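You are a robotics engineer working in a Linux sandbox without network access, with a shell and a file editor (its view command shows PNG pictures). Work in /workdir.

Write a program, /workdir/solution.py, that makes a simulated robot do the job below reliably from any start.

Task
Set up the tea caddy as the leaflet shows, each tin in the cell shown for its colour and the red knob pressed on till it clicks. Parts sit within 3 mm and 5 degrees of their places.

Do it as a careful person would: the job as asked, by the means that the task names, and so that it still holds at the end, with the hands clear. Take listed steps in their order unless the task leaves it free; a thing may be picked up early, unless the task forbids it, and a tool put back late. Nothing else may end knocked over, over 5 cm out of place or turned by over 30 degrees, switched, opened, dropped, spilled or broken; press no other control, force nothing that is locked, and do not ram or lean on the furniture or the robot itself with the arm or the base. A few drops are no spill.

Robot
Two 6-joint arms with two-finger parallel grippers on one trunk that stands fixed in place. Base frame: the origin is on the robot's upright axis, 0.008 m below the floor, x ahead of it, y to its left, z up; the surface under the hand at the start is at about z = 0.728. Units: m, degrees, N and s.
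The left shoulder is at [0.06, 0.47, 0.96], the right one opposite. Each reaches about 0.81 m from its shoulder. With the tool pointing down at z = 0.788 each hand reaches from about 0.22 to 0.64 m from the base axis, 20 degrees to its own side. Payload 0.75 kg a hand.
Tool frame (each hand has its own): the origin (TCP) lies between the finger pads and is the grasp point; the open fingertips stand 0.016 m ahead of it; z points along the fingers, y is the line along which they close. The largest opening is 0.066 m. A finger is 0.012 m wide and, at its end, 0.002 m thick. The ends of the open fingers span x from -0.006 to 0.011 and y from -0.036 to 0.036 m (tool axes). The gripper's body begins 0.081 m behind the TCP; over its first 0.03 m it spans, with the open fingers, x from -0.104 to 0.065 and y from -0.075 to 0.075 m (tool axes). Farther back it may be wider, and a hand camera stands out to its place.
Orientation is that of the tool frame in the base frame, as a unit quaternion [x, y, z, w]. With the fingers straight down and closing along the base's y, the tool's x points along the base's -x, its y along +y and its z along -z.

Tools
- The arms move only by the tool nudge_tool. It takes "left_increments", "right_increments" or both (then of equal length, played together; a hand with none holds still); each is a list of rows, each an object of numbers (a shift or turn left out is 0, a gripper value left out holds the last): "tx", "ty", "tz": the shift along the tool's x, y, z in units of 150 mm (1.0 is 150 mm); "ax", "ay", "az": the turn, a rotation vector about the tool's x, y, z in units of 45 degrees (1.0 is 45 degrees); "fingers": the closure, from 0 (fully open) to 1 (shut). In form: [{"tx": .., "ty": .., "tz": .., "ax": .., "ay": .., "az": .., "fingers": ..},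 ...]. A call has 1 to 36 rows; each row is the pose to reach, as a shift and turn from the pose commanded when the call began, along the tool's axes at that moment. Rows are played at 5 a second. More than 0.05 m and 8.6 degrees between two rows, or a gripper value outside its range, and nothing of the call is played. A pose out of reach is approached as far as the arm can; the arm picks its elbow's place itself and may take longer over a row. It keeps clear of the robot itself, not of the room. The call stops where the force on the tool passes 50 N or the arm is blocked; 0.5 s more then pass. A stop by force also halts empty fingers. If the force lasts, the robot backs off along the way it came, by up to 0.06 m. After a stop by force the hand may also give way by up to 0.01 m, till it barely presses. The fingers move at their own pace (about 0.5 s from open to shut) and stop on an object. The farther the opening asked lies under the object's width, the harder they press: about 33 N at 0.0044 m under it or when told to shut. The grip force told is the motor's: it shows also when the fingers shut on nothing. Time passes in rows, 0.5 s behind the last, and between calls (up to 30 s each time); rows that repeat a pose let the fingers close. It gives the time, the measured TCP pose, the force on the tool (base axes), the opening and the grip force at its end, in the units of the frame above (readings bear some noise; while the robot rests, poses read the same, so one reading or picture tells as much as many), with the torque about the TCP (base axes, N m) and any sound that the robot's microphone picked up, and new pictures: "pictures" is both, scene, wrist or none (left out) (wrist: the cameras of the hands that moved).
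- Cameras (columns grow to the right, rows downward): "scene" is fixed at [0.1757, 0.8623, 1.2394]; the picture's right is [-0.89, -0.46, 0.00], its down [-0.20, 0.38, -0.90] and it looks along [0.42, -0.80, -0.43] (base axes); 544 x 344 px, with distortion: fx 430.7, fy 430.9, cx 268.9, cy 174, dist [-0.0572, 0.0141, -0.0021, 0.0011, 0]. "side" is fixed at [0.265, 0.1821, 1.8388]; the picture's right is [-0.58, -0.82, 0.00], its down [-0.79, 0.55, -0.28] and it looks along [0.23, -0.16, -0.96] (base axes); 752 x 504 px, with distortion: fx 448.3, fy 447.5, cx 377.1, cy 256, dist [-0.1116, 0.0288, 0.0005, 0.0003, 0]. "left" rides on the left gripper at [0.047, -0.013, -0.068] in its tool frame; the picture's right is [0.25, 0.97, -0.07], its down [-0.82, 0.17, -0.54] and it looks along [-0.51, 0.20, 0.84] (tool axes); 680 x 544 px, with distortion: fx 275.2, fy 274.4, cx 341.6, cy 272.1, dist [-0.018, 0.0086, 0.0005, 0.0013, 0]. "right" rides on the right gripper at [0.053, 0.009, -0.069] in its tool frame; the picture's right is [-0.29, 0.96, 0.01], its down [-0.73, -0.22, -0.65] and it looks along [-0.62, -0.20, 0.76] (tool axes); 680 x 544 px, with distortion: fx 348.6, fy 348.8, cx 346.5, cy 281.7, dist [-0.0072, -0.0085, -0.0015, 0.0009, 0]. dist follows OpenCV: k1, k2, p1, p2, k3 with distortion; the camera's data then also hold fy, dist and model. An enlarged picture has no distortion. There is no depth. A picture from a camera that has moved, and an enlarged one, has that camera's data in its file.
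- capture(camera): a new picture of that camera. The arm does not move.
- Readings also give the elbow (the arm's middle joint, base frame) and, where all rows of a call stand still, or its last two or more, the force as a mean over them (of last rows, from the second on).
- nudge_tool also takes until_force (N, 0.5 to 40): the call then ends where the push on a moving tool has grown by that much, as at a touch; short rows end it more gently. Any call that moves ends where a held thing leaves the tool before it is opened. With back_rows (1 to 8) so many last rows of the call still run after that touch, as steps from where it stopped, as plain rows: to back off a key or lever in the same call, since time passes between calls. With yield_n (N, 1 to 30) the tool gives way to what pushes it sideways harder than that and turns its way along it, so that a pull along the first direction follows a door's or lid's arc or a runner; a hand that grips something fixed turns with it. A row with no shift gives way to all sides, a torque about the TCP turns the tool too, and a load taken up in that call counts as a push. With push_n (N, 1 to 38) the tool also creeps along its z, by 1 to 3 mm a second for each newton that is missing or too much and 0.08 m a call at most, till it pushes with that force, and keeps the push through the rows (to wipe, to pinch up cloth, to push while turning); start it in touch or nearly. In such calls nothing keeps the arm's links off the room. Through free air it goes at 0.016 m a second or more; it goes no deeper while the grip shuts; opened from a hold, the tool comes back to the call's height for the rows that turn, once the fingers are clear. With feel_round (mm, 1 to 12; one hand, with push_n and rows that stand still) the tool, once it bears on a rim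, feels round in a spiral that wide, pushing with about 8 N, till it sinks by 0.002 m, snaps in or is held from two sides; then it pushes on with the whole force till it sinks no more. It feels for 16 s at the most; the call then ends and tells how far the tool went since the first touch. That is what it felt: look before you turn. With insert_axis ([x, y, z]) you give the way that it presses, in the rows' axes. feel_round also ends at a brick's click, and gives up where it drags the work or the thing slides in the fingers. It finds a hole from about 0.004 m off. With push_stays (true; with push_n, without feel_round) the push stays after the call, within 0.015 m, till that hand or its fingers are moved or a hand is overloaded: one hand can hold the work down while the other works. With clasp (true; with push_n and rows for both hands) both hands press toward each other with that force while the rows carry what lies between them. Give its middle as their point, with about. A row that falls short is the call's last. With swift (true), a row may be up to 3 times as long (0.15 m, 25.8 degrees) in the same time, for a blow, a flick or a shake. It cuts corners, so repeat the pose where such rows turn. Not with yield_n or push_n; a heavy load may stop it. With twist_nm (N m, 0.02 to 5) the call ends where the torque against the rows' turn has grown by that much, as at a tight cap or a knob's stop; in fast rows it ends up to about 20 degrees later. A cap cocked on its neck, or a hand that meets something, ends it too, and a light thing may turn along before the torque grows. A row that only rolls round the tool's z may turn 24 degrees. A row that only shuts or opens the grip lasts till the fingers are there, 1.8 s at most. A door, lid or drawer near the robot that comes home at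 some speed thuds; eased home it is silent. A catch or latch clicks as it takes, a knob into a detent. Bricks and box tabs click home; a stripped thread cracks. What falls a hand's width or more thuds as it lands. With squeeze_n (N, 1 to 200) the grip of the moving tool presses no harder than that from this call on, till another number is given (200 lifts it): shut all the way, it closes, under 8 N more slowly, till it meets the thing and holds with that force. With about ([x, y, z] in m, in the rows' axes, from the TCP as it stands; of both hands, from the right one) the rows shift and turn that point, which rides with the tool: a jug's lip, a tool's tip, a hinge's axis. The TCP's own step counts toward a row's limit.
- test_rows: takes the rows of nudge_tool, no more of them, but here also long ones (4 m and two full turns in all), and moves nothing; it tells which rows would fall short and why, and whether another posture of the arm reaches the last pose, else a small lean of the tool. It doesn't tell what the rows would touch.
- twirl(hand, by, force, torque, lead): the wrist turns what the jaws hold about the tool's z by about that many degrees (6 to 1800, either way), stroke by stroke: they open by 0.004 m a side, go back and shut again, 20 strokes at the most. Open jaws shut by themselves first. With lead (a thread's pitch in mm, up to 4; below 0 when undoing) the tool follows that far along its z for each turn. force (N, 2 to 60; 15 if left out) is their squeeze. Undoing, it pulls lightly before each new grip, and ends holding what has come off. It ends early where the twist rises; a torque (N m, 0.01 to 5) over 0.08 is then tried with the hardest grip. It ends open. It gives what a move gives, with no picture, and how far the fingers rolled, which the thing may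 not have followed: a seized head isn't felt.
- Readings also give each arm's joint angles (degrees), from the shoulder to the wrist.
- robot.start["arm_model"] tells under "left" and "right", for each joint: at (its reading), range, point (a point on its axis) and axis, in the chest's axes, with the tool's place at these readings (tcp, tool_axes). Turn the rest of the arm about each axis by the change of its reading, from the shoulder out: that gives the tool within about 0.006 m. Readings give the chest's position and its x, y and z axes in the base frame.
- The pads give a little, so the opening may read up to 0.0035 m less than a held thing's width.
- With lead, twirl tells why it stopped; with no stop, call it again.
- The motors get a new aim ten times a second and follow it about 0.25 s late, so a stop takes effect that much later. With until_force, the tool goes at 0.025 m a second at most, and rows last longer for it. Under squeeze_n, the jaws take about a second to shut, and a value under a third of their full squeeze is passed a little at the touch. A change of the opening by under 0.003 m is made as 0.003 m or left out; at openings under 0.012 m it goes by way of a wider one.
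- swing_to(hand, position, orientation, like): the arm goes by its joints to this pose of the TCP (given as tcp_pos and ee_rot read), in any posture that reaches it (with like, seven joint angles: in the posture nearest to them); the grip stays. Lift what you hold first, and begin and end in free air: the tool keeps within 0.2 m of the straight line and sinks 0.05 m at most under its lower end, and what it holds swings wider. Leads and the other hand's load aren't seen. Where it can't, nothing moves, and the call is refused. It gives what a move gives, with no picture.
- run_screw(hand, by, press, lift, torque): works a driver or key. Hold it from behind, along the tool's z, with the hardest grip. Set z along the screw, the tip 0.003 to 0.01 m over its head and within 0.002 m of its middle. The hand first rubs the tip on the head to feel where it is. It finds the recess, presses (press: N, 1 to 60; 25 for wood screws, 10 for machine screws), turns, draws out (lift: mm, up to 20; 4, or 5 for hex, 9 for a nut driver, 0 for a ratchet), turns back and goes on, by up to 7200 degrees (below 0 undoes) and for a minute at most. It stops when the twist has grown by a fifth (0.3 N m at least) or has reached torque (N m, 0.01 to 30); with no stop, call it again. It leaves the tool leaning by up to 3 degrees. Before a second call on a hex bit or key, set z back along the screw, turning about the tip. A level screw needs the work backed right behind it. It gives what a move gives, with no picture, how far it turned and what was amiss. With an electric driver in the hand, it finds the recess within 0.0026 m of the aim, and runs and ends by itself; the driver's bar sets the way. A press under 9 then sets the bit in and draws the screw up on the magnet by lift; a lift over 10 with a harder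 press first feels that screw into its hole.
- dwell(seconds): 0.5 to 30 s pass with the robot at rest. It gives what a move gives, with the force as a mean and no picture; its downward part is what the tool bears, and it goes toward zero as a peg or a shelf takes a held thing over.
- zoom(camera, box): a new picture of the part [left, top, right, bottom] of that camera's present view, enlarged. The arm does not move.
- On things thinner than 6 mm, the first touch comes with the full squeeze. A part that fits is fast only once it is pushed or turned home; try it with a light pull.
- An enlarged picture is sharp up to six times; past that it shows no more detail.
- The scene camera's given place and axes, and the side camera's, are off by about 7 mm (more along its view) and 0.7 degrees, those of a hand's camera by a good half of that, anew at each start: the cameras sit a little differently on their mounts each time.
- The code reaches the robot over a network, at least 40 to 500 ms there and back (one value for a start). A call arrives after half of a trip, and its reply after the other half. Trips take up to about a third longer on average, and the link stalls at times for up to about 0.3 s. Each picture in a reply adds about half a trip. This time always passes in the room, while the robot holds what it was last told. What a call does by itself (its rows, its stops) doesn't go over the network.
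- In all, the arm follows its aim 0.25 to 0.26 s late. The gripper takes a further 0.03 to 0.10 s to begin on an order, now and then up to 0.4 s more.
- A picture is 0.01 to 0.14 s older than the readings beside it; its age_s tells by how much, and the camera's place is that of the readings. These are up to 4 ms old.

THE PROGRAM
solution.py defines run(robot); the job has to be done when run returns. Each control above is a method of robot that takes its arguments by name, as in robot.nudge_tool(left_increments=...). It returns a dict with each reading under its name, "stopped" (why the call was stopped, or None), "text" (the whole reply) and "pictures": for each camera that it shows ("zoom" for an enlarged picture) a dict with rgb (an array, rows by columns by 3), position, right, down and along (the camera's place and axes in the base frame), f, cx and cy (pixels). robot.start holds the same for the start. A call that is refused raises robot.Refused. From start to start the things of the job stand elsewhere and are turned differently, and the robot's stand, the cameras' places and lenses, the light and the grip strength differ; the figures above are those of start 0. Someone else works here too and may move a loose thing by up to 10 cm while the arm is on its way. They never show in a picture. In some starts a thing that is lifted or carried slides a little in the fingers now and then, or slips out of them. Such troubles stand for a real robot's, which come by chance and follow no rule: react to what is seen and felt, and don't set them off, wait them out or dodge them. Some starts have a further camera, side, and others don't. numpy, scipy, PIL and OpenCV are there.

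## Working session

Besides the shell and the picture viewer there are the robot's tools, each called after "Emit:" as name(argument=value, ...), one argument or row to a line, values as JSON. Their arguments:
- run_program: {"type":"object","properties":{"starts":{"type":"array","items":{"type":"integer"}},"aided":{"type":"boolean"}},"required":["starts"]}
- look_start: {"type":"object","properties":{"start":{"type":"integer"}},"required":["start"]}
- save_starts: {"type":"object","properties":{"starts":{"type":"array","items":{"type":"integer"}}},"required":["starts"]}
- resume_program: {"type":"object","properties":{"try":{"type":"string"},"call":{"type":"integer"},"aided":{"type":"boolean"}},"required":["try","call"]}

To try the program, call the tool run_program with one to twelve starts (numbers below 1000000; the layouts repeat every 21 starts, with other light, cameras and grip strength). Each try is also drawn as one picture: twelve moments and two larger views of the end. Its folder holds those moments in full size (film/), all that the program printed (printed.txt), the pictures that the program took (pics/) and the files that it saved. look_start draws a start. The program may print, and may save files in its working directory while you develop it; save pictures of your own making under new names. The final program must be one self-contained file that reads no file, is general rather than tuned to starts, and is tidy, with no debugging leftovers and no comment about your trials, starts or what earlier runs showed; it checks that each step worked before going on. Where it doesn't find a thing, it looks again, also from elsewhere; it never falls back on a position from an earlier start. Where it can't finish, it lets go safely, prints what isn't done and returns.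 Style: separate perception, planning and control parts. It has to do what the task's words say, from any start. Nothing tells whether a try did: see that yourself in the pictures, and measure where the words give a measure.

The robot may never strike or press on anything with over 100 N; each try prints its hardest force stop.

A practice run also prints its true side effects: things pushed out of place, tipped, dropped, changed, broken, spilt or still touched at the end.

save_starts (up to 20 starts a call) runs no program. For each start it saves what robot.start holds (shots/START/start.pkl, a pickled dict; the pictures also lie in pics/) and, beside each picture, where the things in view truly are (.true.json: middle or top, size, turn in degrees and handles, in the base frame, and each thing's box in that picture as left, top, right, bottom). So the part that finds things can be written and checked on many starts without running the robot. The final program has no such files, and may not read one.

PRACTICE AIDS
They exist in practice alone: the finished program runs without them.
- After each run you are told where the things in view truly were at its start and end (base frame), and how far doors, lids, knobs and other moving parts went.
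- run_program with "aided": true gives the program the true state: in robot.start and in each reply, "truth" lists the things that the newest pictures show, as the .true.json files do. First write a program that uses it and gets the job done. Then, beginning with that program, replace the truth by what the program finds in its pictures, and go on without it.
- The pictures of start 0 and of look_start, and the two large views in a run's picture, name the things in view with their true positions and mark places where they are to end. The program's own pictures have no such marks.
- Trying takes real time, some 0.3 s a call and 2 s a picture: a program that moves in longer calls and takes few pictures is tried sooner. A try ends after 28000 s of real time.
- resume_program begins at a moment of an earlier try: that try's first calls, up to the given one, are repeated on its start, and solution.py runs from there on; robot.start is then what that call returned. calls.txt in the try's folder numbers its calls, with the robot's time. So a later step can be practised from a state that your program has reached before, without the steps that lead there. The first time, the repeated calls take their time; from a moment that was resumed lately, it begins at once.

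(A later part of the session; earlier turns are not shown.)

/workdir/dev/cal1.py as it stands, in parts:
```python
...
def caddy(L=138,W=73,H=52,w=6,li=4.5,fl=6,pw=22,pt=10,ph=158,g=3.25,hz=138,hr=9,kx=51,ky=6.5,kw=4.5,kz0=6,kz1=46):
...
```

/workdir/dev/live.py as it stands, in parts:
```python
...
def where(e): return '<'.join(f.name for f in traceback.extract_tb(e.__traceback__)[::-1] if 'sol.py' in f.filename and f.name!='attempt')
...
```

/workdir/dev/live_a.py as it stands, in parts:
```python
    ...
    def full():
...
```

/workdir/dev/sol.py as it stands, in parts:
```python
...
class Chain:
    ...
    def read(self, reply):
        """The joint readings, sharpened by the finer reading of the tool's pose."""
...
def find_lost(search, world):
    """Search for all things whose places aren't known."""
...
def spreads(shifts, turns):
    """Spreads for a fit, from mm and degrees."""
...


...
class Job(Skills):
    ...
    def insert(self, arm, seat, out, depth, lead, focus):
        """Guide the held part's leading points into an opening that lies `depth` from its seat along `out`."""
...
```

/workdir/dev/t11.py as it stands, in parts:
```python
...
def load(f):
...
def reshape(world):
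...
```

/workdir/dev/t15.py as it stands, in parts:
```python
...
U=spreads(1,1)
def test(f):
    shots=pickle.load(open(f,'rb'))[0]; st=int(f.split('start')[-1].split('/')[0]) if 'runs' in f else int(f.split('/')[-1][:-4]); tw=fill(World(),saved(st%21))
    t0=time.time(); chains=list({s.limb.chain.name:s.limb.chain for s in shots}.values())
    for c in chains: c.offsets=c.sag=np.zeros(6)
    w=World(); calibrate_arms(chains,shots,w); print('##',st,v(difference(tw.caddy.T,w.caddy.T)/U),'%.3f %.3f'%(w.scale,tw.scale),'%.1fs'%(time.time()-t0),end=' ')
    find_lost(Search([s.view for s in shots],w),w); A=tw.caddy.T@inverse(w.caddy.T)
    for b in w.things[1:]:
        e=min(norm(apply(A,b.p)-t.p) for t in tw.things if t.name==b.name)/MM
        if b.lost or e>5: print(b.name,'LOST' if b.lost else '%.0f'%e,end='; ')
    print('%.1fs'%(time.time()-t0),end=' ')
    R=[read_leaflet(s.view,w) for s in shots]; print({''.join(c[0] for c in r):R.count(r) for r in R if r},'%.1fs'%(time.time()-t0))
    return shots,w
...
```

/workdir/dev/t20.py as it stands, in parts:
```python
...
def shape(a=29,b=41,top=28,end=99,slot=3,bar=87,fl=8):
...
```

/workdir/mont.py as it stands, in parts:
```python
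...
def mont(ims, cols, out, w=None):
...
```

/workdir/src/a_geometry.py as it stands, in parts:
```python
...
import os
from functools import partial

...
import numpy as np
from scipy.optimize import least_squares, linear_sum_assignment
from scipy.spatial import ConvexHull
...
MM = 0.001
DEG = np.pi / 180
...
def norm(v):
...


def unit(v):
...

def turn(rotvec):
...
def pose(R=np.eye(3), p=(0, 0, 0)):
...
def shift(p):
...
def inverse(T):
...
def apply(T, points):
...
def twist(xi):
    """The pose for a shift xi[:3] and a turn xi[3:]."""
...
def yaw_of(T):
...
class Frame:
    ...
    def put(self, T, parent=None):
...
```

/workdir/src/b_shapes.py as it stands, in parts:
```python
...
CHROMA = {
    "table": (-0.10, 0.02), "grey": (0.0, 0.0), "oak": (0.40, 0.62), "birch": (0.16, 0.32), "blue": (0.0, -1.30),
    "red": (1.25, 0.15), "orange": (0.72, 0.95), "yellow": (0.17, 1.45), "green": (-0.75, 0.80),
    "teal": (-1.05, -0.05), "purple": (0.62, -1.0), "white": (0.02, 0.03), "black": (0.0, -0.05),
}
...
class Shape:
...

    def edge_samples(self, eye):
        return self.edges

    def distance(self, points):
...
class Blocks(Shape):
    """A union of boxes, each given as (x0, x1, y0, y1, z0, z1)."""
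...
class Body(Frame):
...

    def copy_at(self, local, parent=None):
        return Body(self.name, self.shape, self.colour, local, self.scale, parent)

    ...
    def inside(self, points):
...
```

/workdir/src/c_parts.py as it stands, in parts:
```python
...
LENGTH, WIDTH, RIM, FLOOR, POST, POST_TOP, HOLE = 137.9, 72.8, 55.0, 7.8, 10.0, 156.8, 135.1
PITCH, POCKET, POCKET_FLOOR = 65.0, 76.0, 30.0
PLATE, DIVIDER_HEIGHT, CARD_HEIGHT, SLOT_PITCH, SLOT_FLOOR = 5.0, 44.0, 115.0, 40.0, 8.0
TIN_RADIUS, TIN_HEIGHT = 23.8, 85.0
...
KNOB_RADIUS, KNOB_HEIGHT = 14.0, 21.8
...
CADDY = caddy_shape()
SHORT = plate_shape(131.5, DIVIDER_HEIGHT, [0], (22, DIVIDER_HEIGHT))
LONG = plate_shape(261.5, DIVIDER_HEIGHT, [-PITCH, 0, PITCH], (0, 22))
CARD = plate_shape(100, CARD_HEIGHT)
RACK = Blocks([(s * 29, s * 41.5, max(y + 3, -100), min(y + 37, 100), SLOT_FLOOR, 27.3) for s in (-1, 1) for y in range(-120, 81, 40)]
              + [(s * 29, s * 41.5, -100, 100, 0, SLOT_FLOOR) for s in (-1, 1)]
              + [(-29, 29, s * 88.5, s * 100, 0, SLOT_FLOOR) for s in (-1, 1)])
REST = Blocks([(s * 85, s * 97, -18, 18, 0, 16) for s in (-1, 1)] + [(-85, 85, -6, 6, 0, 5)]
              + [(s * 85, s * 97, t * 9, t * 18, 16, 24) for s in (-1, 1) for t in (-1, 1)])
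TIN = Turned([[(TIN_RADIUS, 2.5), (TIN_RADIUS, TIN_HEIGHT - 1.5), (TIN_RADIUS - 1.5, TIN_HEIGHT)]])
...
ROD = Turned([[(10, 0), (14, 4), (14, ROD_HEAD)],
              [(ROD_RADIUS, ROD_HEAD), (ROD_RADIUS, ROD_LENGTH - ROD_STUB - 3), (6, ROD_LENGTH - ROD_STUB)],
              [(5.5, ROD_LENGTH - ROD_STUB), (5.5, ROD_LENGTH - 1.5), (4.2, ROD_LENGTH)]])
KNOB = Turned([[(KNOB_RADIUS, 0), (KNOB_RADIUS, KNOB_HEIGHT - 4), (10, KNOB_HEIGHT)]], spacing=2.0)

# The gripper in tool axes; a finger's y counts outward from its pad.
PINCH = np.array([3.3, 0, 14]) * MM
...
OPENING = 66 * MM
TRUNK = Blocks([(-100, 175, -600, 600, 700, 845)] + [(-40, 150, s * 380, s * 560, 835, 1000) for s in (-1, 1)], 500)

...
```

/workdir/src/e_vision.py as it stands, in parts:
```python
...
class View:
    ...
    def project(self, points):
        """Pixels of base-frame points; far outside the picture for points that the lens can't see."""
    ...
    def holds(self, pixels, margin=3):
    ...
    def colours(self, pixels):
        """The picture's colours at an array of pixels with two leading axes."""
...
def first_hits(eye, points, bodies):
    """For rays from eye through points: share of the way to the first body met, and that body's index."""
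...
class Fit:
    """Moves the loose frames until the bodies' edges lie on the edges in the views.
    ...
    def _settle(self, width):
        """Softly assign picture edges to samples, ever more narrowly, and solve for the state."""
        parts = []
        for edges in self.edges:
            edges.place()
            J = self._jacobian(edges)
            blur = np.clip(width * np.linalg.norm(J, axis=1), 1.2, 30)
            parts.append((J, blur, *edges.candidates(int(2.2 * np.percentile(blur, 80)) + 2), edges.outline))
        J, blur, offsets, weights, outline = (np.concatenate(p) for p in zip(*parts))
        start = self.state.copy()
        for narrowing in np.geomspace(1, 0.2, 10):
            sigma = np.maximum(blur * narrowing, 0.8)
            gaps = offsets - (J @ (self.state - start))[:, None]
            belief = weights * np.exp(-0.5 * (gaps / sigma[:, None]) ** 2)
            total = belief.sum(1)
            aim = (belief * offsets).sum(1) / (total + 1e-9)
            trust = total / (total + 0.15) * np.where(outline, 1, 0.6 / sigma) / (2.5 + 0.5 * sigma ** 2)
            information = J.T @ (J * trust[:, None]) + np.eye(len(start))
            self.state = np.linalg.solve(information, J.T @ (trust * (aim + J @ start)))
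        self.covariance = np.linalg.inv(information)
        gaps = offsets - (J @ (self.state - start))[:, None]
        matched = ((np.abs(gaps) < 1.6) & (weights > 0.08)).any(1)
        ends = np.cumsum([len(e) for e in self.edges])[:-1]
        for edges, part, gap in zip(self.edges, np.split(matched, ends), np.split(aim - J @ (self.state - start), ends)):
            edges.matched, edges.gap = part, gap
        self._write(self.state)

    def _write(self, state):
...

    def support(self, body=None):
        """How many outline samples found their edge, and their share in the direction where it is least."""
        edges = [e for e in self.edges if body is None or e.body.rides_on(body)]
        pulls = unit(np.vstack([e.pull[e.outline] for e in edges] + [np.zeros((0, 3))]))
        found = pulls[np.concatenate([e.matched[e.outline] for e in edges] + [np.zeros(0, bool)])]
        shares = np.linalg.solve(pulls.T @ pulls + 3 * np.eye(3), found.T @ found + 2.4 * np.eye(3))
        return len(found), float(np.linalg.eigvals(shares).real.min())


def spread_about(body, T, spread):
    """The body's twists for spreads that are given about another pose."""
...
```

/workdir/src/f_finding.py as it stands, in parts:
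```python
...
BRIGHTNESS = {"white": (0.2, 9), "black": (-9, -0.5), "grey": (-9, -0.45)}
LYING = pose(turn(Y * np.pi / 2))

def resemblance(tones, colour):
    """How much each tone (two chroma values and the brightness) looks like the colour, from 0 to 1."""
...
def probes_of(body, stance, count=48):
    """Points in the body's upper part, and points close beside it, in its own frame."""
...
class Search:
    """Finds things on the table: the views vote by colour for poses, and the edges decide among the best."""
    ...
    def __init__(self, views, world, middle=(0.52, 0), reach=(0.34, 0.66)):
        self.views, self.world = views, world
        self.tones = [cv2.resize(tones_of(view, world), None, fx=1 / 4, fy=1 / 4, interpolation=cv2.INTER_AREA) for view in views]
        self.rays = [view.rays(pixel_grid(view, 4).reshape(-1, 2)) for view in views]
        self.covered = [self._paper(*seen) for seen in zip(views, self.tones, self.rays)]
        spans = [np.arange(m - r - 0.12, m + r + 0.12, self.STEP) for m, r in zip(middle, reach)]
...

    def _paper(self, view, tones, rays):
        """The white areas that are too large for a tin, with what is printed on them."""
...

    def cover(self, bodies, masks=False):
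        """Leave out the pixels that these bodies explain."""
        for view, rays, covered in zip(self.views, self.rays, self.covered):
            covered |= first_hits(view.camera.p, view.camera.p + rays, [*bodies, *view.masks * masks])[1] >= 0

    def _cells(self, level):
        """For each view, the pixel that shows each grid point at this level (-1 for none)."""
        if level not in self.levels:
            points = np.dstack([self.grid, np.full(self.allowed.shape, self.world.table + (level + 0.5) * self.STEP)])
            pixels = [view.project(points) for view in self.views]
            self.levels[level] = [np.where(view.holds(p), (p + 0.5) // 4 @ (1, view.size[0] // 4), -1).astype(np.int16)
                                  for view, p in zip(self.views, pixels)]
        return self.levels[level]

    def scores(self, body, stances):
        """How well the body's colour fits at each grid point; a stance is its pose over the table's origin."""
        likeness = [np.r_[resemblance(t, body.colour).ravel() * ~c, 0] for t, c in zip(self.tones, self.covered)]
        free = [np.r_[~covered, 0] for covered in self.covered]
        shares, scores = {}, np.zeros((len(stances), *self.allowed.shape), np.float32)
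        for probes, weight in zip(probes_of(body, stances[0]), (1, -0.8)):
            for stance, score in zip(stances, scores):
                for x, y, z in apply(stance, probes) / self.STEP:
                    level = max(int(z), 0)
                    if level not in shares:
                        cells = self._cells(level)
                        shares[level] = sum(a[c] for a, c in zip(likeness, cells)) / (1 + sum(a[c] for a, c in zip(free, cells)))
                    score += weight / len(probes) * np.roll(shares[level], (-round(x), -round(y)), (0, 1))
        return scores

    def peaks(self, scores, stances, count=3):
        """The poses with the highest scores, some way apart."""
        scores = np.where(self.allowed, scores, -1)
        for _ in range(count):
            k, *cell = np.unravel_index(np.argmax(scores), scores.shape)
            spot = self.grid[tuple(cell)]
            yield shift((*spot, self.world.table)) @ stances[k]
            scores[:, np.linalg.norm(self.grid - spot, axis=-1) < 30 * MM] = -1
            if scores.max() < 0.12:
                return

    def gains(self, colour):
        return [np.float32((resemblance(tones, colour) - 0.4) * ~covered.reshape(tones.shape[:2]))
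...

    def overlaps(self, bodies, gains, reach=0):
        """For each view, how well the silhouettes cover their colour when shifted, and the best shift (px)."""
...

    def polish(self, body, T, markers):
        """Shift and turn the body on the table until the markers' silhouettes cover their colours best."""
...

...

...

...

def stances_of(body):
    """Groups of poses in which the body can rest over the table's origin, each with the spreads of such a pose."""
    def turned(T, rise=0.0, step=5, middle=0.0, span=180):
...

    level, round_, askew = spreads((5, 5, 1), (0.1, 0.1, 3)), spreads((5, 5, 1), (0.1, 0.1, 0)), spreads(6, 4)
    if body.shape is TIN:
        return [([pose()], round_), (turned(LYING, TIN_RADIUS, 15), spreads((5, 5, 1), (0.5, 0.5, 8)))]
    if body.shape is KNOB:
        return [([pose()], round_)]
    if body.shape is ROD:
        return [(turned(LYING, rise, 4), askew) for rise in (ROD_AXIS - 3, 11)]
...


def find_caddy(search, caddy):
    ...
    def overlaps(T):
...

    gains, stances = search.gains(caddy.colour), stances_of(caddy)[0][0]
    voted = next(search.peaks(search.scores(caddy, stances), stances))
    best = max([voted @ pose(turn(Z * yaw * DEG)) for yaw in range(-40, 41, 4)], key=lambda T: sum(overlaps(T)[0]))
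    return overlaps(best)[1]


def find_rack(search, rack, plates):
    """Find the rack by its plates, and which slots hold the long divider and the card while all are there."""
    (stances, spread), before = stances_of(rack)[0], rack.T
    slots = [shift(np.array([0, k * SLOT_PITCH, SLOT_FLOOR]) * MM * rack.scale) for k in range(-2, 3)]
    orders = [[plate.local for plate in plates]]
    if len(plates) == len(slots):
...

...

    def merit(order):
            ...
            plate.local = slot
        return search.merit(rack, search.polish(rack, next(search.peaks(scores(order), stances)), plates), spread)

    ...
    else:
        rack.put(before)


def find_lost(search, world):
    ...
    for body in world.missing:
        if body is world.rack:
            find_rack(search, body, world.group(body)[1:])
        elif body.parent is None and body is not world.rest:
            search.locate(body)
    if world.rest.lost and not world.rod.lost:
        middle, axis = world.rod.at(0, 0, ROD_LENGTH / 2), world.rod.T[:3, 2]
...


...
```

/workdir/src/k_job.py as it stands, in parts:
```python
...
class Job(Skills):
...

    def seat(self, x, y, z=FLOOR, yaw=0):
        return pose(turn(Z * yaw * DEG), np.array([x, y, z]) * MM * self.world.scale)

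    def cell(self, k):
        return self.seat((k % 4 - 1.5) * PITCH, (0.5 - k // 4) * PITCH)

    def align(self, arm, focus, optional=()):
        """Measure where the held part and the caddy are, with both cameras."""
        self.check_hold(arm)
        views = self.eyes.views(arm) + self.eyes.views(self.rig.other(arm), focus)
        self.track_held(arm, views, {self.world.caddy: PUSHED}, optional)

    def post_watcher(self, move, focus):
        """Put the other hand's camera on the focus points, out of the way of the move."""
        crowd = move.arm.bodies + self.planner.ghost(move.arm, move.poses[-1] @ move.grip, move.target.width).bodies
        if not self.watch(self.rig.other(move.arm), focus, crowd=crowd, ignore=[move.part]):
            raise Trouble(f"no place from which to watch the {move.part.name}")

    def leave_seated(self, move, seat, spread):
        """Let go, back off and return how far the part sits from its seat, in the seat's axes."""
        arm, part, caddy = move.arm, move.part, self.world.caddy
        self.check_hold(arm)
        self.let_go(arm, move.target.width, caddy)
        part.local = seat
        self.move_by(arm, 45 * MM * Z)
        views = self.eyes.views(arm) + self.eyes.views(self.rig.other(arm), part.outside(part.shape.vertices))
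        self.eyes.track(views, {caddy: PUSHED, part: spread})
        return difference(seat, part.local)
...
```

```bash
cd /workdir && cat > dev/s.sh <<'E'
awk -v a=$2 -v b=$3 '$1>=a && $1<=b' /workdir/runs/$1/log.txt | cut -c1-${4:-200} | sed 's/| hand.*//; s/over \[[^]]*\]//; s/^\([0-9]*\) [0-9]*s/\1/; s/  */ /g; s/-0\.0/0/g; s/ 0\.0/ 0/g'
E
bash dev/s.sh 028_start10 580 606; python3 mont.py v/a.jpg 1 1500 $(ls runs/028_start10/fit_05[89]*.jpg | tail -1)
```

```text
580 . travel l 12 [124.0 -135.6 929.1] w 66.1 F [0.2 5.9 -0.3]
583 fit track_held | caddy 140 0.72 [-2.3 -0.6 -0.1 0 0 0.1] | rod 181 0.86 [1.0 0.3 1.0 0.2 -0.2 0] 
584 . settle r 6 [268.8 -331.4 870.7] w 14.0 F [-2.7 -1.4 -0.4]
585 . settle r 2 [267.8 -331.2 871.9] w 14.0 F [2.0 -0.5 -1.1]
586 . settle r 2 [265.7 -331.7 868.8] w 14.0 F [-0.5 -1.0 0.2]
586 settle 3 [-0.1 0.4 -1.3] [-0.3 0 0.1]
589 fit track_held | caddy 142 0.83 [-0.1 0 0 0 0 0.1] | rod 196 0.76 [-0.1 0 0.3 0 0 0] 
590 . settle r 2 [268.3 -327.5 869.8] w 14.0 F [-2.5 -1.6 0.2]
591 . settle r 2 [267.1 -327.9 870.4] w 14.0 F [2.8 1.1 -0.3]
591 settle 2 [-0.2 -0.1 -0.3] [0.1 0.3 -0.3]
592 . feed r 2 [264.6 -324.4 867.9] w 14.0 F [0.5 -0.9 0.6]
593 . feed r 3 [267.6 -316.9 871.5] w 14.0 F [-0.9 0.9 -3.2]
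594 . feed r 3 [266.7 -308.8 869.5] w 14.0 F [-2.4 -3.3 0.5]
595 . feed r 4 [266.3 -299.1 870.4] w 14.0 F [-1.5 -3.5 0.4]
596 . feed r 4 [265.1 -288.3 869.6] w 14.0 F [-2.2 -4.3 1.0]
597 . feed r 4 [264.8 -279.1 869.4] w 14.0 F [-2.4 -4.9 0.5]
598 . feed r 2 [264.2 -277.7 869.3] w 14.0 F [-0.2 -3.0 -1.2]
599 . feed r 2 [264.4 -277.1 870.1] w 14.0 F [-2.0 -3.9 -1.9]
600 . feed r 2 [263.7 -275.8 870.3] w 14.0 F [0.2 -4.0 -1.1]
601 . feed r 2 [264.4 -274.0 869.5] w 14.0 F [-2.2 -4.5 1.2]
602 . feed r 2 [265.3 -271.5 870.5] w 14.0 F [-3.3 -3.6 -0.3]
603 . feed r 3 [266.5 -266.8 870.3] w 14.0 F [-1.2 -4.2 0.3]
604 . feed r 4 [265.4 -258.4 870.9] w 14.0 F [-2.5 -4.7 -0.6]
605 . feed r 4 [265.2 -248.4 870.3] w 14.0 F [-3.1 -4.7 0.6]
606 . feed r 4 [265.2 -239.2 870.1] w 14.0 F [-2.2 -5.4 1.2]
```

View /workdir/v/a.jpg

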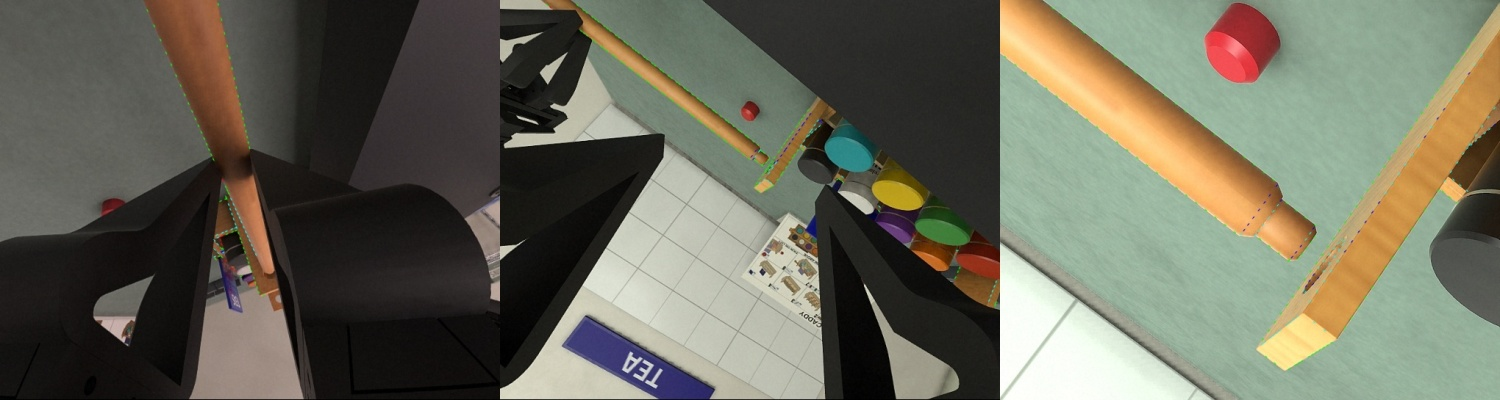

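```bash
cd /workdir && python3 mont.py v/a.jpg 1 1500 runs/028_start10/fit_0639.jpg; for s in 027_start17 028_start0 028_start6 028_start9; do n=$(grep THREAD_ROD runs/$s/log.txt | head -1 | cut -d' ' -f1); echo $s; bash dev/s.sh $s $n $((n+90)) | grep ". feed [rl]" | sed -E 's/.*feed (.) [0-9]+ \[[^ ]* ([^ ]*).*F \[[^ ]* ([^ ]*).*/\1\2:\3/' | head -44 | tr '\n' ' '; echo; done
```

```text
027_start17
r-331.1:-0.7 r-325.1:-2.0 r-316.1:-0.1 r-304.1:-1.6 r-292.1:-1.8 r-280.6:-0.9 r-269.0:-2.2 r-257.1:-2.3 r-244.5:-1.5 r-231.9:-0.6 r-219.4:-1.7 r-207.3:-1.8 r-195.2:-1.9 r-183.3:-2.9 r-170.8:-2.2 r-158.1:-1.6 r-155.5:-2.7 l92.8:-4.2 l99.8:-3.2 l108.9:-3.7 l114.6:-3.8 r0:-1.4 
028_start0
r-341.3:-1.3 r-336.6:-1.6 r-328.1:-1.7 r-317.0:-1.6 r-305.2:-2.2 r-294.9:-1.1 r-283.2:-1.4 r-271.8:-1.4 r-261.0:-2.6 r-249.3:-1.9 r-238.3:-3.0 r-226.8:-2.2 r-215.6:-2.4 r-204.9:-2.2 r-194.4:-1.5 r-183.5:-3.0 r-173.2:-2.7 r-162.0:-2.1 r-154.1:-2.5 r-153.5:-1.0 l115.8:-2.8 l122.2:-3.8 l131.5:-3.4 l137.8:-4.1 r-0.7:1.2 
028_start6
r-324.0:-0.3 r-317.7:-1.0 r-309.1:-1.7 r-296.8:-1.4 r-284.4:-2.1 r-271.2:-1.1 r-260.1:-1.9 r-248.1:-2.2 r-236.3:-2.6 r-224.5:-1.4 r-213.0:-1.9 r-201.1:-1.9 r-189.5:-2.1 r-177.8:-2.8 r-165.4:-1.7 r-154.1:-2.1 r-152.4:-2.3 l89.7:-3.5 l95.6:-4.0 l104.2:-3.5 l110.0:-4.1 
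028_start9
r-382.5:-1.3 r-376.6:-0.8 r-369.0:0.9 r-358.2:-0.7 r-347.1:-1.0 r-335.7:-1.4 r-324.4:-1.8 r-313.6:-1.1 r-301.4:-1.2 r-287.6:-2.6 r-276.6:-1.6 r-264.0:-0.8 r-251.7:-1.7 r-239.0:-3.3 r-226.7:-1.8 r-214.3:-2.9 r-202.8:-1.9 r-194.9:-2.8 l78.6:-2.6 l85.7:-3.2 l95.2:-3.5 l100.5:-5.8 r52.0:-4.7 
```

View /workdir/v/a.jpg

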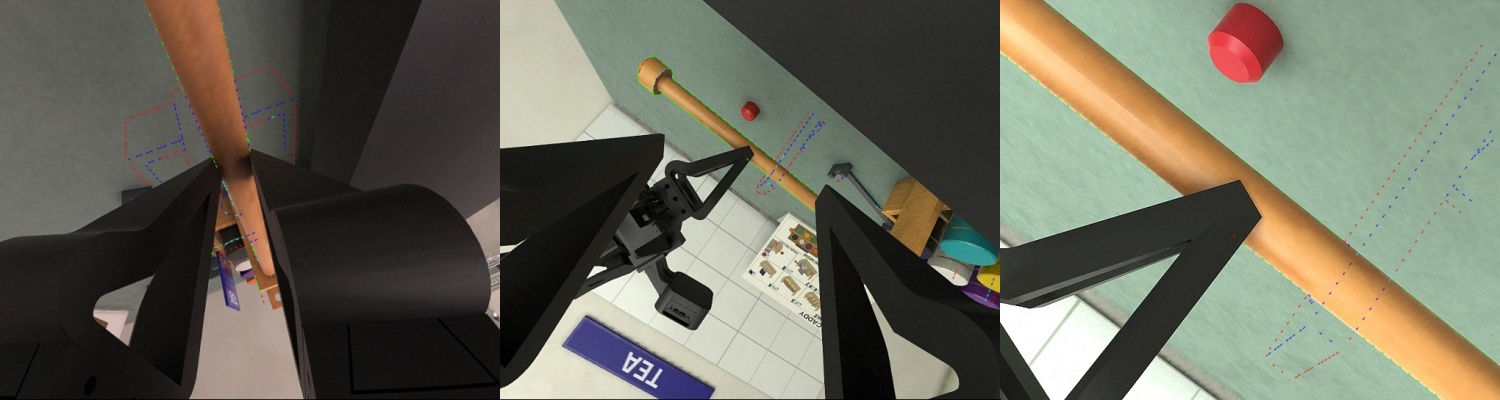

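```bash
cd /workdir && for d in runs/028_start{0,2,6,9,10} runs/027_start{4,13,17}; do grep "SEATED.* tin" $d/log.txt | sed -E 's/.*SEATED (.)[a-z]* tin \[([^ ]*) ([^ ]*).*/\1(\2,\3)/' | tr '\n' ' '; echo; done; bash dev/s.sh 028_start8 499 529 | grep -v "settle [0-9]" | sed 's/w [0-9.]* //; s/| caddy [^|]*//'
```

```text
o(-0.4,0.7) p(-0.2,-0.1) w(-0.9,0.3) b(-1.0,-0.2) r(0.4,0.8) g(-1.0,0.1) y(0.7,-0.7) t(0.7,0.2) 
o(-0.5,-1.2) p(0.9,0.2) w(-0.4,0.4) b(1.0,0.6) r(-1.0,-0.1) g(-0.4,0.7) y(1.1,0.6) 
o(2.3,0.7) o(-1.3,0.8) p(0.1,0.3) w(0.2,0.9) b(0.6,1.2) r(-0.5,0.6) g(1.4,0.6) y(-1.1,0.6) t(-0.5,-1.4) 
o(-0.6,-0.7) p(1.2,-0.1) w(0.6,0.2) b(-0.0,-0.1) r(-1.8,1.1) r(-0.1,0.3) g(1.1,0.0) y(0.5,-0.5) t(-0.0,-0.3) 
o(-0.2,-0.6) p(0.9,-0.9) w(-0.0,-1.2) b(1.8,1.2) b(0.0,0.7) r(-0.9,1.1) g(-0.2,-0.1) y(1.0,0.2) t(-0.0,0.8) 
o(-2.8,0.5) o(-3.4,-0.8) o(-1.9,0.4) p(-0.1,1.1) w(-0.3,1.0) b(-3.4,1.0) b(-0.6,-0.2) r(0.1,-0.3) g(1.4,0.3) y(0.0,-0.2) t(-1.8,1.0) 
o(-0.8,0.2) p(0.8,1.1) w(0.2,-3.0) w(0.2,0.1) b(0.2,-1.3) r(0.3,-0.7) 
o(-0.2,0.1) p(1.9,0.5) w(-0.2,0.2) b(-0.5,0.2) r(-0.6,0.0) g(-0.6,-0.4) y(-0.9,0.6) t(-0.7,-0.3) 
499 . settle r 12 [327.1 121.8 801.5] F [0.5 0.3 1.6]
500 . settle r 2 [329.7 119.5 802.2] F [3.4 7.2 -1.8]
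501 fit reach_for | orange tin 37 0.82 [0.2 -0.1 0.1 0 0 0] 
501 TAKE right orange tin
502 . grip r 2 [330.8 118.6 801.7] F [2.7 7.6 0.3]
503 . move_by r 10 [329.9 117.3 861.5] F [0.9 1.7 -3.6]
504 . travel r 3 [328.5 117.5 908.0] F [0.1 -0.7 -4.4]
504 WATCH left
505 . travel l 2 [401.4 245.0 866.0] F [3.3 0.4 -2.0]
508 fit track_held | orange tin 37 0.84 [0.7 -0.1 -0.2 -0.1 -0.3 0] 
509 . settle r 2 [328.2 115.4 897.1] F [1.4 1.8 -0.1]
510 . settle r 3 [329.2 120.0 903.6] F [-2.8 -6.7 -2.5]
511 . settle r 9 [329.7 119.8 857.2] F [0.7 1.1 0.1]
512 . settle r 10 [329.6 120.0 808.4] F [1.7 1.0 0.1]
515 fit track_held | orange tin 84 0.72 [0.4 -0.2 -0.2 -0.1 -0.1 0] 
516 . lower_tin r 2 [329.5 119.4 805.2] F [0.5 0.7 1.1]
517 . lower_tin r 2 [327.8 118.2 802.8] F [2.7 4.6 -2.3]
518 . lower_tin r 2 [327.8 118.1 802.7] F [2.7 6.2 -2.6]
519 . lower_tin r 2 [327.8 118.1 802.7] F [2.3 5.9 -3.7]
520 . lower_tin r 2 [327.7 118.4 801.8] F [2.4 6.9 -1.9]
521 . lower_tin r 2 [327.7 118.4 801.9] F [0.8 5.2 -3.0]
522 . lower_tin r 2 [327.5 117.9 801.9] F [3.8 7.5 -4.3]
523 . lower_tin r 2 [327.9 118.5 804.6] F [0.4 1.5 -3.3]
523 LET_GO right caddy
524 . grip r 2 [329.1 121.2 810.1] F [0.2 1.4 -2.0]
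526 . move_by r 7 [330.5 121.6 859.9] F [-0.1 -0.2 -2.4]
529 fit leave_seated | orange tin 98 0.72 [4.2 -0.9 -0.1 -0.1 0.2 0] 
529 SEATED orange tin [4.2 -0.9 -0.1 -0.1 0.2 0]
```

```bash
cd /workdir && cp -r src bak/6
cat > /tmp/e.py <<'E'
from dev.ed import *
# ---- fit evidence
cut('src/e_vision.py','        ends = np.cumsum([len(e) for e in self.edges])[:-1]','        self._write(self.state)','''        evidence = np.log1p((weights * np.exp(-gaps ** 2 / 2)).sum(1) / 0.15)
        ends = np.cumsum([len(e) for e in self.edges])[:-1]
        for edges, found, weight in zip(self.edges, np.split(matched, ends), np.split(evidence, ends)):
            edges.matched, edges.evidence = found, weight
''')
sub('src/e_vision.py','''    def support(self, body=None):''','''    def evidence(self):
        """How well the samples lie on edges, on average."""
        return sum(e.evidence.sum() for e in self.edges) / (5 + sum(map(len, self.edges)))

    def support(self, body=None):''')
# ---- shapes
sub('src/b_shapes.py','''    def edge_samples(self, eye):
        samples = []
''','''    def add_bore(self, radius):
        """Add the rim of a bore in the underside."""
        angle = np.linspace(0, 2 * np.pi, 24, endpoint=False)[:, None]
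        radial = np.cos(angle) * X + np.sin(angle) * Y
        self.edges = np.stack([radius * MM * radial, np.cross(Z, radial), unit(-Z - radial)], 1)

    def edge_samples(self, eye):
        samples = [self.edges]
''')
sub('src/b_shapes.py','''    def copy_at(self''','''    def flipped(self, T):
        """The pose T with the body turned upside down about its middle."""
        middle = shift(self.shape.centre * self.scale)
        return T @ middle @ pose(turn(X * np.pi)) @ inverse(middle)

    def copy_at(self''')
sub('src/c_parts.py','spacing=2.0)\n','spacing=2.0)\nKNOB.add_bore(6)\n')
sub('src/c_parts.py','TRUNK = Blocks([(-100, 175, -600, 600, 700, 845)] + [(-40','TRUNK = Blocks([(-100, 175, -600, 600, 700, 845), (-100, 60, -70, 70, 835, 1600)]\n               + [(-40')
# ---- world
app('src/d_world.py','''
    def seat(self, x, y, z=FLOOR, yaw=0):
        return pose(turn(Z * yaw * DEG), np.array([x, y, z]) * MM * self.scale)

    def seats(self, shape):
        """The places in the caddy for parts of this shape; the cells back row first and from left to right."""
        return {SHORT: [self.seat(x, 0, yaw=90) for x in (PITCH, 0, -PITCH)], LONG: [self.seat(0, 0)],
                CARD: [self.seat(0, POCKET, POCKET_FLOOR)],
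                TIN: [self.seat((k % 4 - 1.5) * PITCH, (0.5 - k // 4) * PITCH) for k in range(8)]}.get(shape, [])

    @property
    def slots(self):
        return [self.seat(0, k * SLOT_PITCH, SLOT_FLOOR) for k in range(-2, 3)]

    def vacancies(self, body):
        """The poses of the free seats and slots into which the body may have fallen."""
        poses = [self.caddy.T @ seat for seat in self.seats(body.shape) if not self.caddy.lost]
        poses += [self.rack.T @ slot for slot in self.slots if body in self.plates and not self.rack.lost]
        return [T for T in poses if not any(b.distance(apply(T, [(0.02, 0, 0.03)]))[0] < MM for b in self.known)]

    def carrier_of(self, body):
        """The caddy or the rack, if the body is in it or on it."""
        for carrier in (self.caddy, self.rack) if body.shape not in (CADDY, RACK, REST) else ():
            if not carrier.lost and np.all(np.abs(carrier.inside(body.middle)[:2]) < carrier.shape.vertices.max(0)[:2]):
                return carrier
        return None
''')
cut('src/k_job.py','    def seat(self, x','    def align(')
# ---- search
cut('src/f_finding.py','        self.covered = [self._paper','        spans =','''        self.depths = [np.where(self._paper(*seen), 0, np.inf) for seen in zip(views, self.tones, self.rays)]
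        self.behind = [np.full(len(rays), "", "U8") for rays in self.rays]
''')
cut('src/f_finding.py','    def cover(self','    def peaks(','''    def cover(self, bodies, masks=False):
        """Note for each pixel how far away these bodies are, and their colour."""
        for view, rays, depth, behind in zip(self.views, self.rays, self.depths, self.behind):
            shown = [*bodies, *view.masks * masks]
            distance, index = first_hits(view.camera.p, view.camera.p + rays, shown)
            nearer = distance < depth
            depth[nearer], behind[nearer] = distance[nearer], np.array([b.colour for b in shown])[index[nearer]]

    def likeness(self, colour):
        """For each view, how much each pixel speaks for the colour, and up to what depth it can tell."""
        for tones, depth, behind in zip(self.tones, self.depths, self.behind):
            tones, depth = tones.reshape(-1, 3), depth.copy()
            likeness = resemblance(tones, colour)
            for known in set(behind) - {""}:
                there = behind == known
                likeness[there] *= likeness[there] > resemblance(tones[there], known)
                if norm(np.subtract(CHROMA[known], CHROMA[colour])) < 0.1:
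                    depth[there] = 0
            yield likeness, depth

    def share(self, likeness, level):
        """The share of the views in which each grid point at this level has the colour."""
        points = np.dstack([self.grid, np.full(self.allowed.shape, self.world.table + (level + 0.5) * self.STEP)])
        if level not in self.levels:
            self.levels[level] = [(np.where(view.holds(p), (p + 0.5) // 4 @ (1, view.size[0] // 4), 0).astype(np.int16),
                                   np.where(view.holds(p), np.linalg.norm(points - view.camera.p, axis=2), np.inf).astype(np.float16))
                                  for view in self.views for p in [view.project(points)]]
        seen = [(alike[cells], far < depth[cells]) for (alike, depth), (cells, far) in zip(likeness, self.levels[level])]
        return sum(alike * free for alike, free in seen) / (1 + sum(free for _, free in seen))

    def scores(self, body, stances):
        """How well the body's colour fits at each grid point; a stance is its pose over the table's origin."""
        share = cache(partial(self.share, list(self.likeness(body.colour))))
        scores = np.zeros((len(stances), *self.allowed.shape), np.float32)
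        for probes, weight in zip(probes_of(body, stances[0]), (1, -0.8)):
            for stance, score in zip(stances, scores):
                for x, y, z in apply(stance, probes) / self.STEP:
                    score += weight / len(probes) * np.roll(share(max(int(z), 0)), (-round(x), -round(y)), (0, 1))
        return scores

''')
sub('src/a_geometry.py','from functools import partial','from functools import cache, partial')
sub('src/a_geometry.py','from scipy.optimize','from scipy.ndimage import gaussian_filter\nfrom scipy.optimize')
cut('src/f_finding.py','    def gains(self','    def overlaps(','''    def gains(self, colour, point):
        """For each view, what each pixel is worth to the silhouette of a thing near this point."""
        return [np.float32((likeness - 0.4) * ((depth > norm(point - view.camera.p)) | (depth > 0.1) & (likeness > 0.4)))
                .reshape(view.size[::-1] // 4) for view, (likeness, depth) in zip(self.views, self.likeness(colour))]

''')
cut('src/f_finding.py','    def polish(self','def stances_of','''    def coverage(self, body, markers, point):
        """A function that tells for a pose of the body how well the markers' silhouettes cover their colours."""
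        gains = {marker.colour: self.gains(marker.colour, point) for marker in markers}

        def score(T):
            body.put(T)
            return sum(score for colour in gains
                       for score, _ in self.overlaps([b for b in markers if b.colour == colour], gains[colour]))

        return score

    @staticmethod
    def polish(body, T, score, freedoms=(0, 1, 5), steps=(12, 12, 6, 3)):
        """Shift and turn the body, on the table unless it has more freedoms, to where the score is best."""
        for step, freedom in itertools.product(steps, freedoms):
            move = np.eye(6)[freedom] * step * MM * (1 if freedom < 3 else 0.6 / body.shape.radius)
            middle = pose(turn(Z * yaw_of(T @ pose(turn(Z * np.pi / 2)))), apply(T, body.shape.centre * body.scale))
            T = max([middle @ twist(sign * move) @ inverse(middle) @ T for sign in (0, -1, 1)], key=score)
        return T

    def merit(self, body, T, spread):
        """Fit the body, with what it carries, from this pose on; 0 unless its edges are there."""
        group = self.world.group(body)
        body.put(T)
        fit = Fit(list(itertools.product(self.views, group)), [b for b in self.world.things if not b.lost or b in group],
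                  {body: spread_about(body, shift(body.middle), spread)}, (1, 0.6, 0.3, 0.1))
        count, share = fit.support()
        return fit.evidence() * count / (count + 15) * (count > 15 and share > 0.35)

    def accept(self, body):
        body.put(body.T, self.world.carrier_of(body))
        for b in self.world.group(body):
            b.lost = False
        self.cover(self.world.group(body))

    def tumbled(self, body):
        """Poses for a part that has come to rest on other things, in any way."""
        likeness = list(self.likeness(body.colour))
        cloud = np.array([np.maximum(self.share(likeness, level) - 0.4, 0) * self.allowed for level in range(26)])
        cloud = gaussian_filter(cloud, 0.35 * body.shape.radius / self.STEP, mode="constant")
        level, *cell = np.unravel_index(np.argmax(cloud), cloud.shape)
        point = np.r_[self.grid[tuple(cell)], self.world.table + (level + 0.5) * self.STEP]
        score = self.coverage(body, [body], point)
        poses = [pose(R, point) @ shift(-body.shape.centre * body.scale) for R in Rotation.random(400, 0).as_matrix()]
        for count, steps in ((16, (24, 12)), (6, (24, 12, 12, 6)), (3, (12, 6, 6, 3, 3))):
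            poses = [self.polish(body, T, score, range(6), steps) for T in sorted(poses, key=score)[-count:]]
        return [T for T in poses if score(T) > 0]

    def guesses(self, body):
        """Lists of poses worth trying, with their spreads: on the table, in a seat, and anywhere."""
        for stances, spread in stances_of(body):
            scores = self.scores(body, stances) * self.allowed
            for T in self.peaks(scores, stances) if scores.max() > 0.1 else ():
                if body.shape not in (TIN, KNOB):
                    T = self.polish(body, T, self.coverage(body, [body], apply(T, body.shape.centre)))
                yield [T], spread
        if body.shape not in (CADDY, RACK):
            yield self.world.vacancies(body), spreads((3, 3, 1), (0.5, 0.5, 0.5))
            yield self.tumbled(body), spreads(4, 5)

    def locate(self, body):
        """Take the best of the guesses; one that is clearly right and on the table ends the search."""
        before, best, most = body.T, None, 0
        for poses, spread in self.guesses(body):
            flips = [body.flipped(T) for T in poses if body.shape not in (CADDY, RACK)]
            for T in poses + flips:
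                merit = self.merit(body, T, spread) * (0.85 if T[2, 2] < -0.9 else 1)
                if merit > 1.02 * most:
                    best, most = body.T, merit
            if most > CLEARLY and self.world.carrier_of(body.copy_at(best)) is None:
                break
        body.put(best if most else before)
        if most:
            self.accept(body)


''')
sub('src/f_finding.py','LYING = pose','CLEARLY = 0.6\nLYING = pose')
cut('src/f_finding.py','    if body.shape is TIN:\n        return [([pose()], round_)','    if body.shape is ROD:','''    if body.shape in (TIN, KNOB):
        radius = TIN_RADIUS if body.shape is TIN else KNOB_RADIUS
        return [([pose()], round_), (turned(LYING, radius, 15), spreads((5, 5, 1), (0.5, 0.5, 8)))]
''')
sub('src/f_finding.py','''    gains, stances = search.gains(caddy.colour), stances_of(caddy)[0][0]
    voted = next(search.peaks(search.scores(caddy, stances), stances))
''','''    stances = stances_of(caddy)[0][0]
    voted = next(search.peaks(search.scores(caddy, stances), stances))
    gains = search.gains(caddy.colour, voted[:3, 3])
''')
cut('src/f_finding.py','    (stances, spread), before = stances_of(rack)[0], rack.T','    orders = [[plate','''    (stances, spread), before, slots = stances_of(rack)[0], rack.T, search.world.slots
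''')
cut('src/f_finding.py','        return search.merit(rack, search.polish','    else:\n        rack.put(before)','''        voted = next(search.peaks(scores(order), stances))
        return search.merit(rack, search.polish(rack, voted, search.coverage(rack, plates, voted[:3, 3])), spread)

    if merit(max(sorted(orders, key=lambda order: scores(order).max())[-2:], key=merit)):
        group = [rack, *plates]
        Fit(list(itertools.product(search.views, group)), search.world.known + group,
            {rack: 0.5 * spread, **dict.fromkeys(plates, spreads((10, 0.3, 0.3), 0.2))}, (1, 0.6, 0.3, 0.1))
        search.accept(rack)
''')
sub('src/f_finding.py','        if body is world.rack:\n','        if body is world.rack and len(world.group(body)) > 1:\n')
sub('src/f_finding.py','search.locate(body)\n','search.locate(body)\n')
s=open('dev/t15.py').read()
s=s.replace("def test(f):","_m=Search.merit; M=[]\ndef mm(s,b,T,sp):\n    r=_m(s,b,T,sp); M.append((b.name,r,T[2,2])); return r\nSearch.merit=mm\ndef test(f):\n    M.clear()").replace("    R=[read_leaflet","    print(' '.join(n[:2]+':'+'/'.join('%d'%(100*r) for k,r,z in M if k==n) for n in dict.fromkeys(m[0] for m in M))); return shots,w\n    R=[read_leaflet")
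open('dev/t15.py','w').write(s)
E
PYTHONPATH=. python3 /tmp/e.py && python3 build.py && cd dev && python3 t15.py ../runs/028_start{3,8,10}/shots.pkl
```

```text
2501 lines
## 3 [1.9 -1.4 0.5 0.0 0.0 0.1] 0.931 0.933 4.4s 14.5s ra:111/130/130 ro:168/0 re:110/115 or:110/113 ye:108/111 gr:97/104 te:118/123 pu:111/116 wh:124/129 bl:117/114 kn:107/94 ro:96
## 8 [1.1 -2.1 -3.0 0.0 0.0 -0.2] 1.023 1.021 4.4s 14.2s ra:0/143/143 ro:170/0 re:95/102 or:111/125 ye:86/92 gr:98/98 te:109/115 pu:105/111 wh:140/142 bl:119/125 kn:133/118 ro:87
## 10 [2.4 -4.3 -0.1 0.0 0.0 0.6] 0.976 0.973 4.3s rod's rest 6; 14.5s ra:117/145/145 ro:169/0 re:105/111 or:109/116 ye:111/112 gr:93/104 te:117/118 pu:112/112 wh:147/151 bl:127/119 kn:112/108 ro:90
```

```bash
cd /workdir/dev && cat > t23.py <<'E'
from hooks import *
def ev(views,b,w,T):
    b.put(T); fit=Fit(list(itertools.product(views,[b])),w.known+[b],{b:spread_about(b,shift(b.middle),spreads(2,1))},(1,.5,.2))
    m=[]
    for e in fit.edges:
        k=(np.abs(e.local[:,2]-.0666)<.002)&(np.abs(e.along[:,2])<.5) if b.shape is TIN else np.linalg.norm(e.local[:,:2],axis=1)<.011
        m+=list(e.evidence[k])
    return '%d/%d(%d)'%(100*fit.evidence(),100*np.mean(m or [0]),len(m))
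for f in sys.argv[1:]:
    views,_,w=pickle.load(open(f,'rb')); print(f[-26:],end=' ')
    lost=w.missing
    if lost: find_lost(Search(views,w,lost[0].middle,(.2,.2)),w)
    for b in [*w.tins.values(),w.knob]:
        if b.parent is None or b in lost:
            T=b.T; print(b.name[:3]+'*'*(b in lost),ev(views,b,w,T),ev(views,b,w,b.flipped(T)),end=' | '); b.put(T)
    print()
E
python3 t23.py ../runs/028_start{2,9}/gone*.pkl ../runs/027_start13/gone*.pkl; python3 - <<'E'
import cv2,glob,sys
sys.path.insert(0,'/workdir')
from mont import mont
f=sorted(glob.glob('/workdir/runs/028_start2/fit_05[37]*.jpg'))
print([x[-8:] for x in f])
mont([f[0],[x for x in f if '057' in x][0]],2,'/workdir/v/a.jpg')
E
```

```text
s/028_start2/gone_0417.pkl red* 109/59(63) 110/41(55) | yel 94/55(61) 101/32(49) | gre 120/71(34) 112/47(30) | tea 126/81(42) 123/57(42) | kno 110/68(30) 111/5(17) | 
s/028_start2/gone_0528.pkl tea* 136/115(39) 125/46(37) | kno 113/40(26) 112/2(15) | 
s/028_start2/gone_0570.pkl tea* 147/137(39) 133/13(40) | kno 118/77(29) 107/9(19) | 
s/028_start9/gone_0533.pkl yel 5/2(72) 4/1(67) | tea 125/89(54) 116/51(53) | kno 124/73(26) 112/13(16) | 
/027_start13/gone_0446.pkl red* 123/110(49) 107/30(50) | yel 137/101(16) 125/41(15) | gre 120/78(53) 117/52(43) | tea 117/103(38) 114/66(33) | kno 139/110(16) 127/26(9) | 
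/027_start13/gone_0503.pkl yel 0/0(0) 0/0(0) | gre* 97/74(45) 85/27(40) | tea 95/82(77) 97/49(69) | kno 129/105(23) 87/5(13) | 
['0530.jpg', '0536.jpg', '0572.jpg', '0576.jpg']
```

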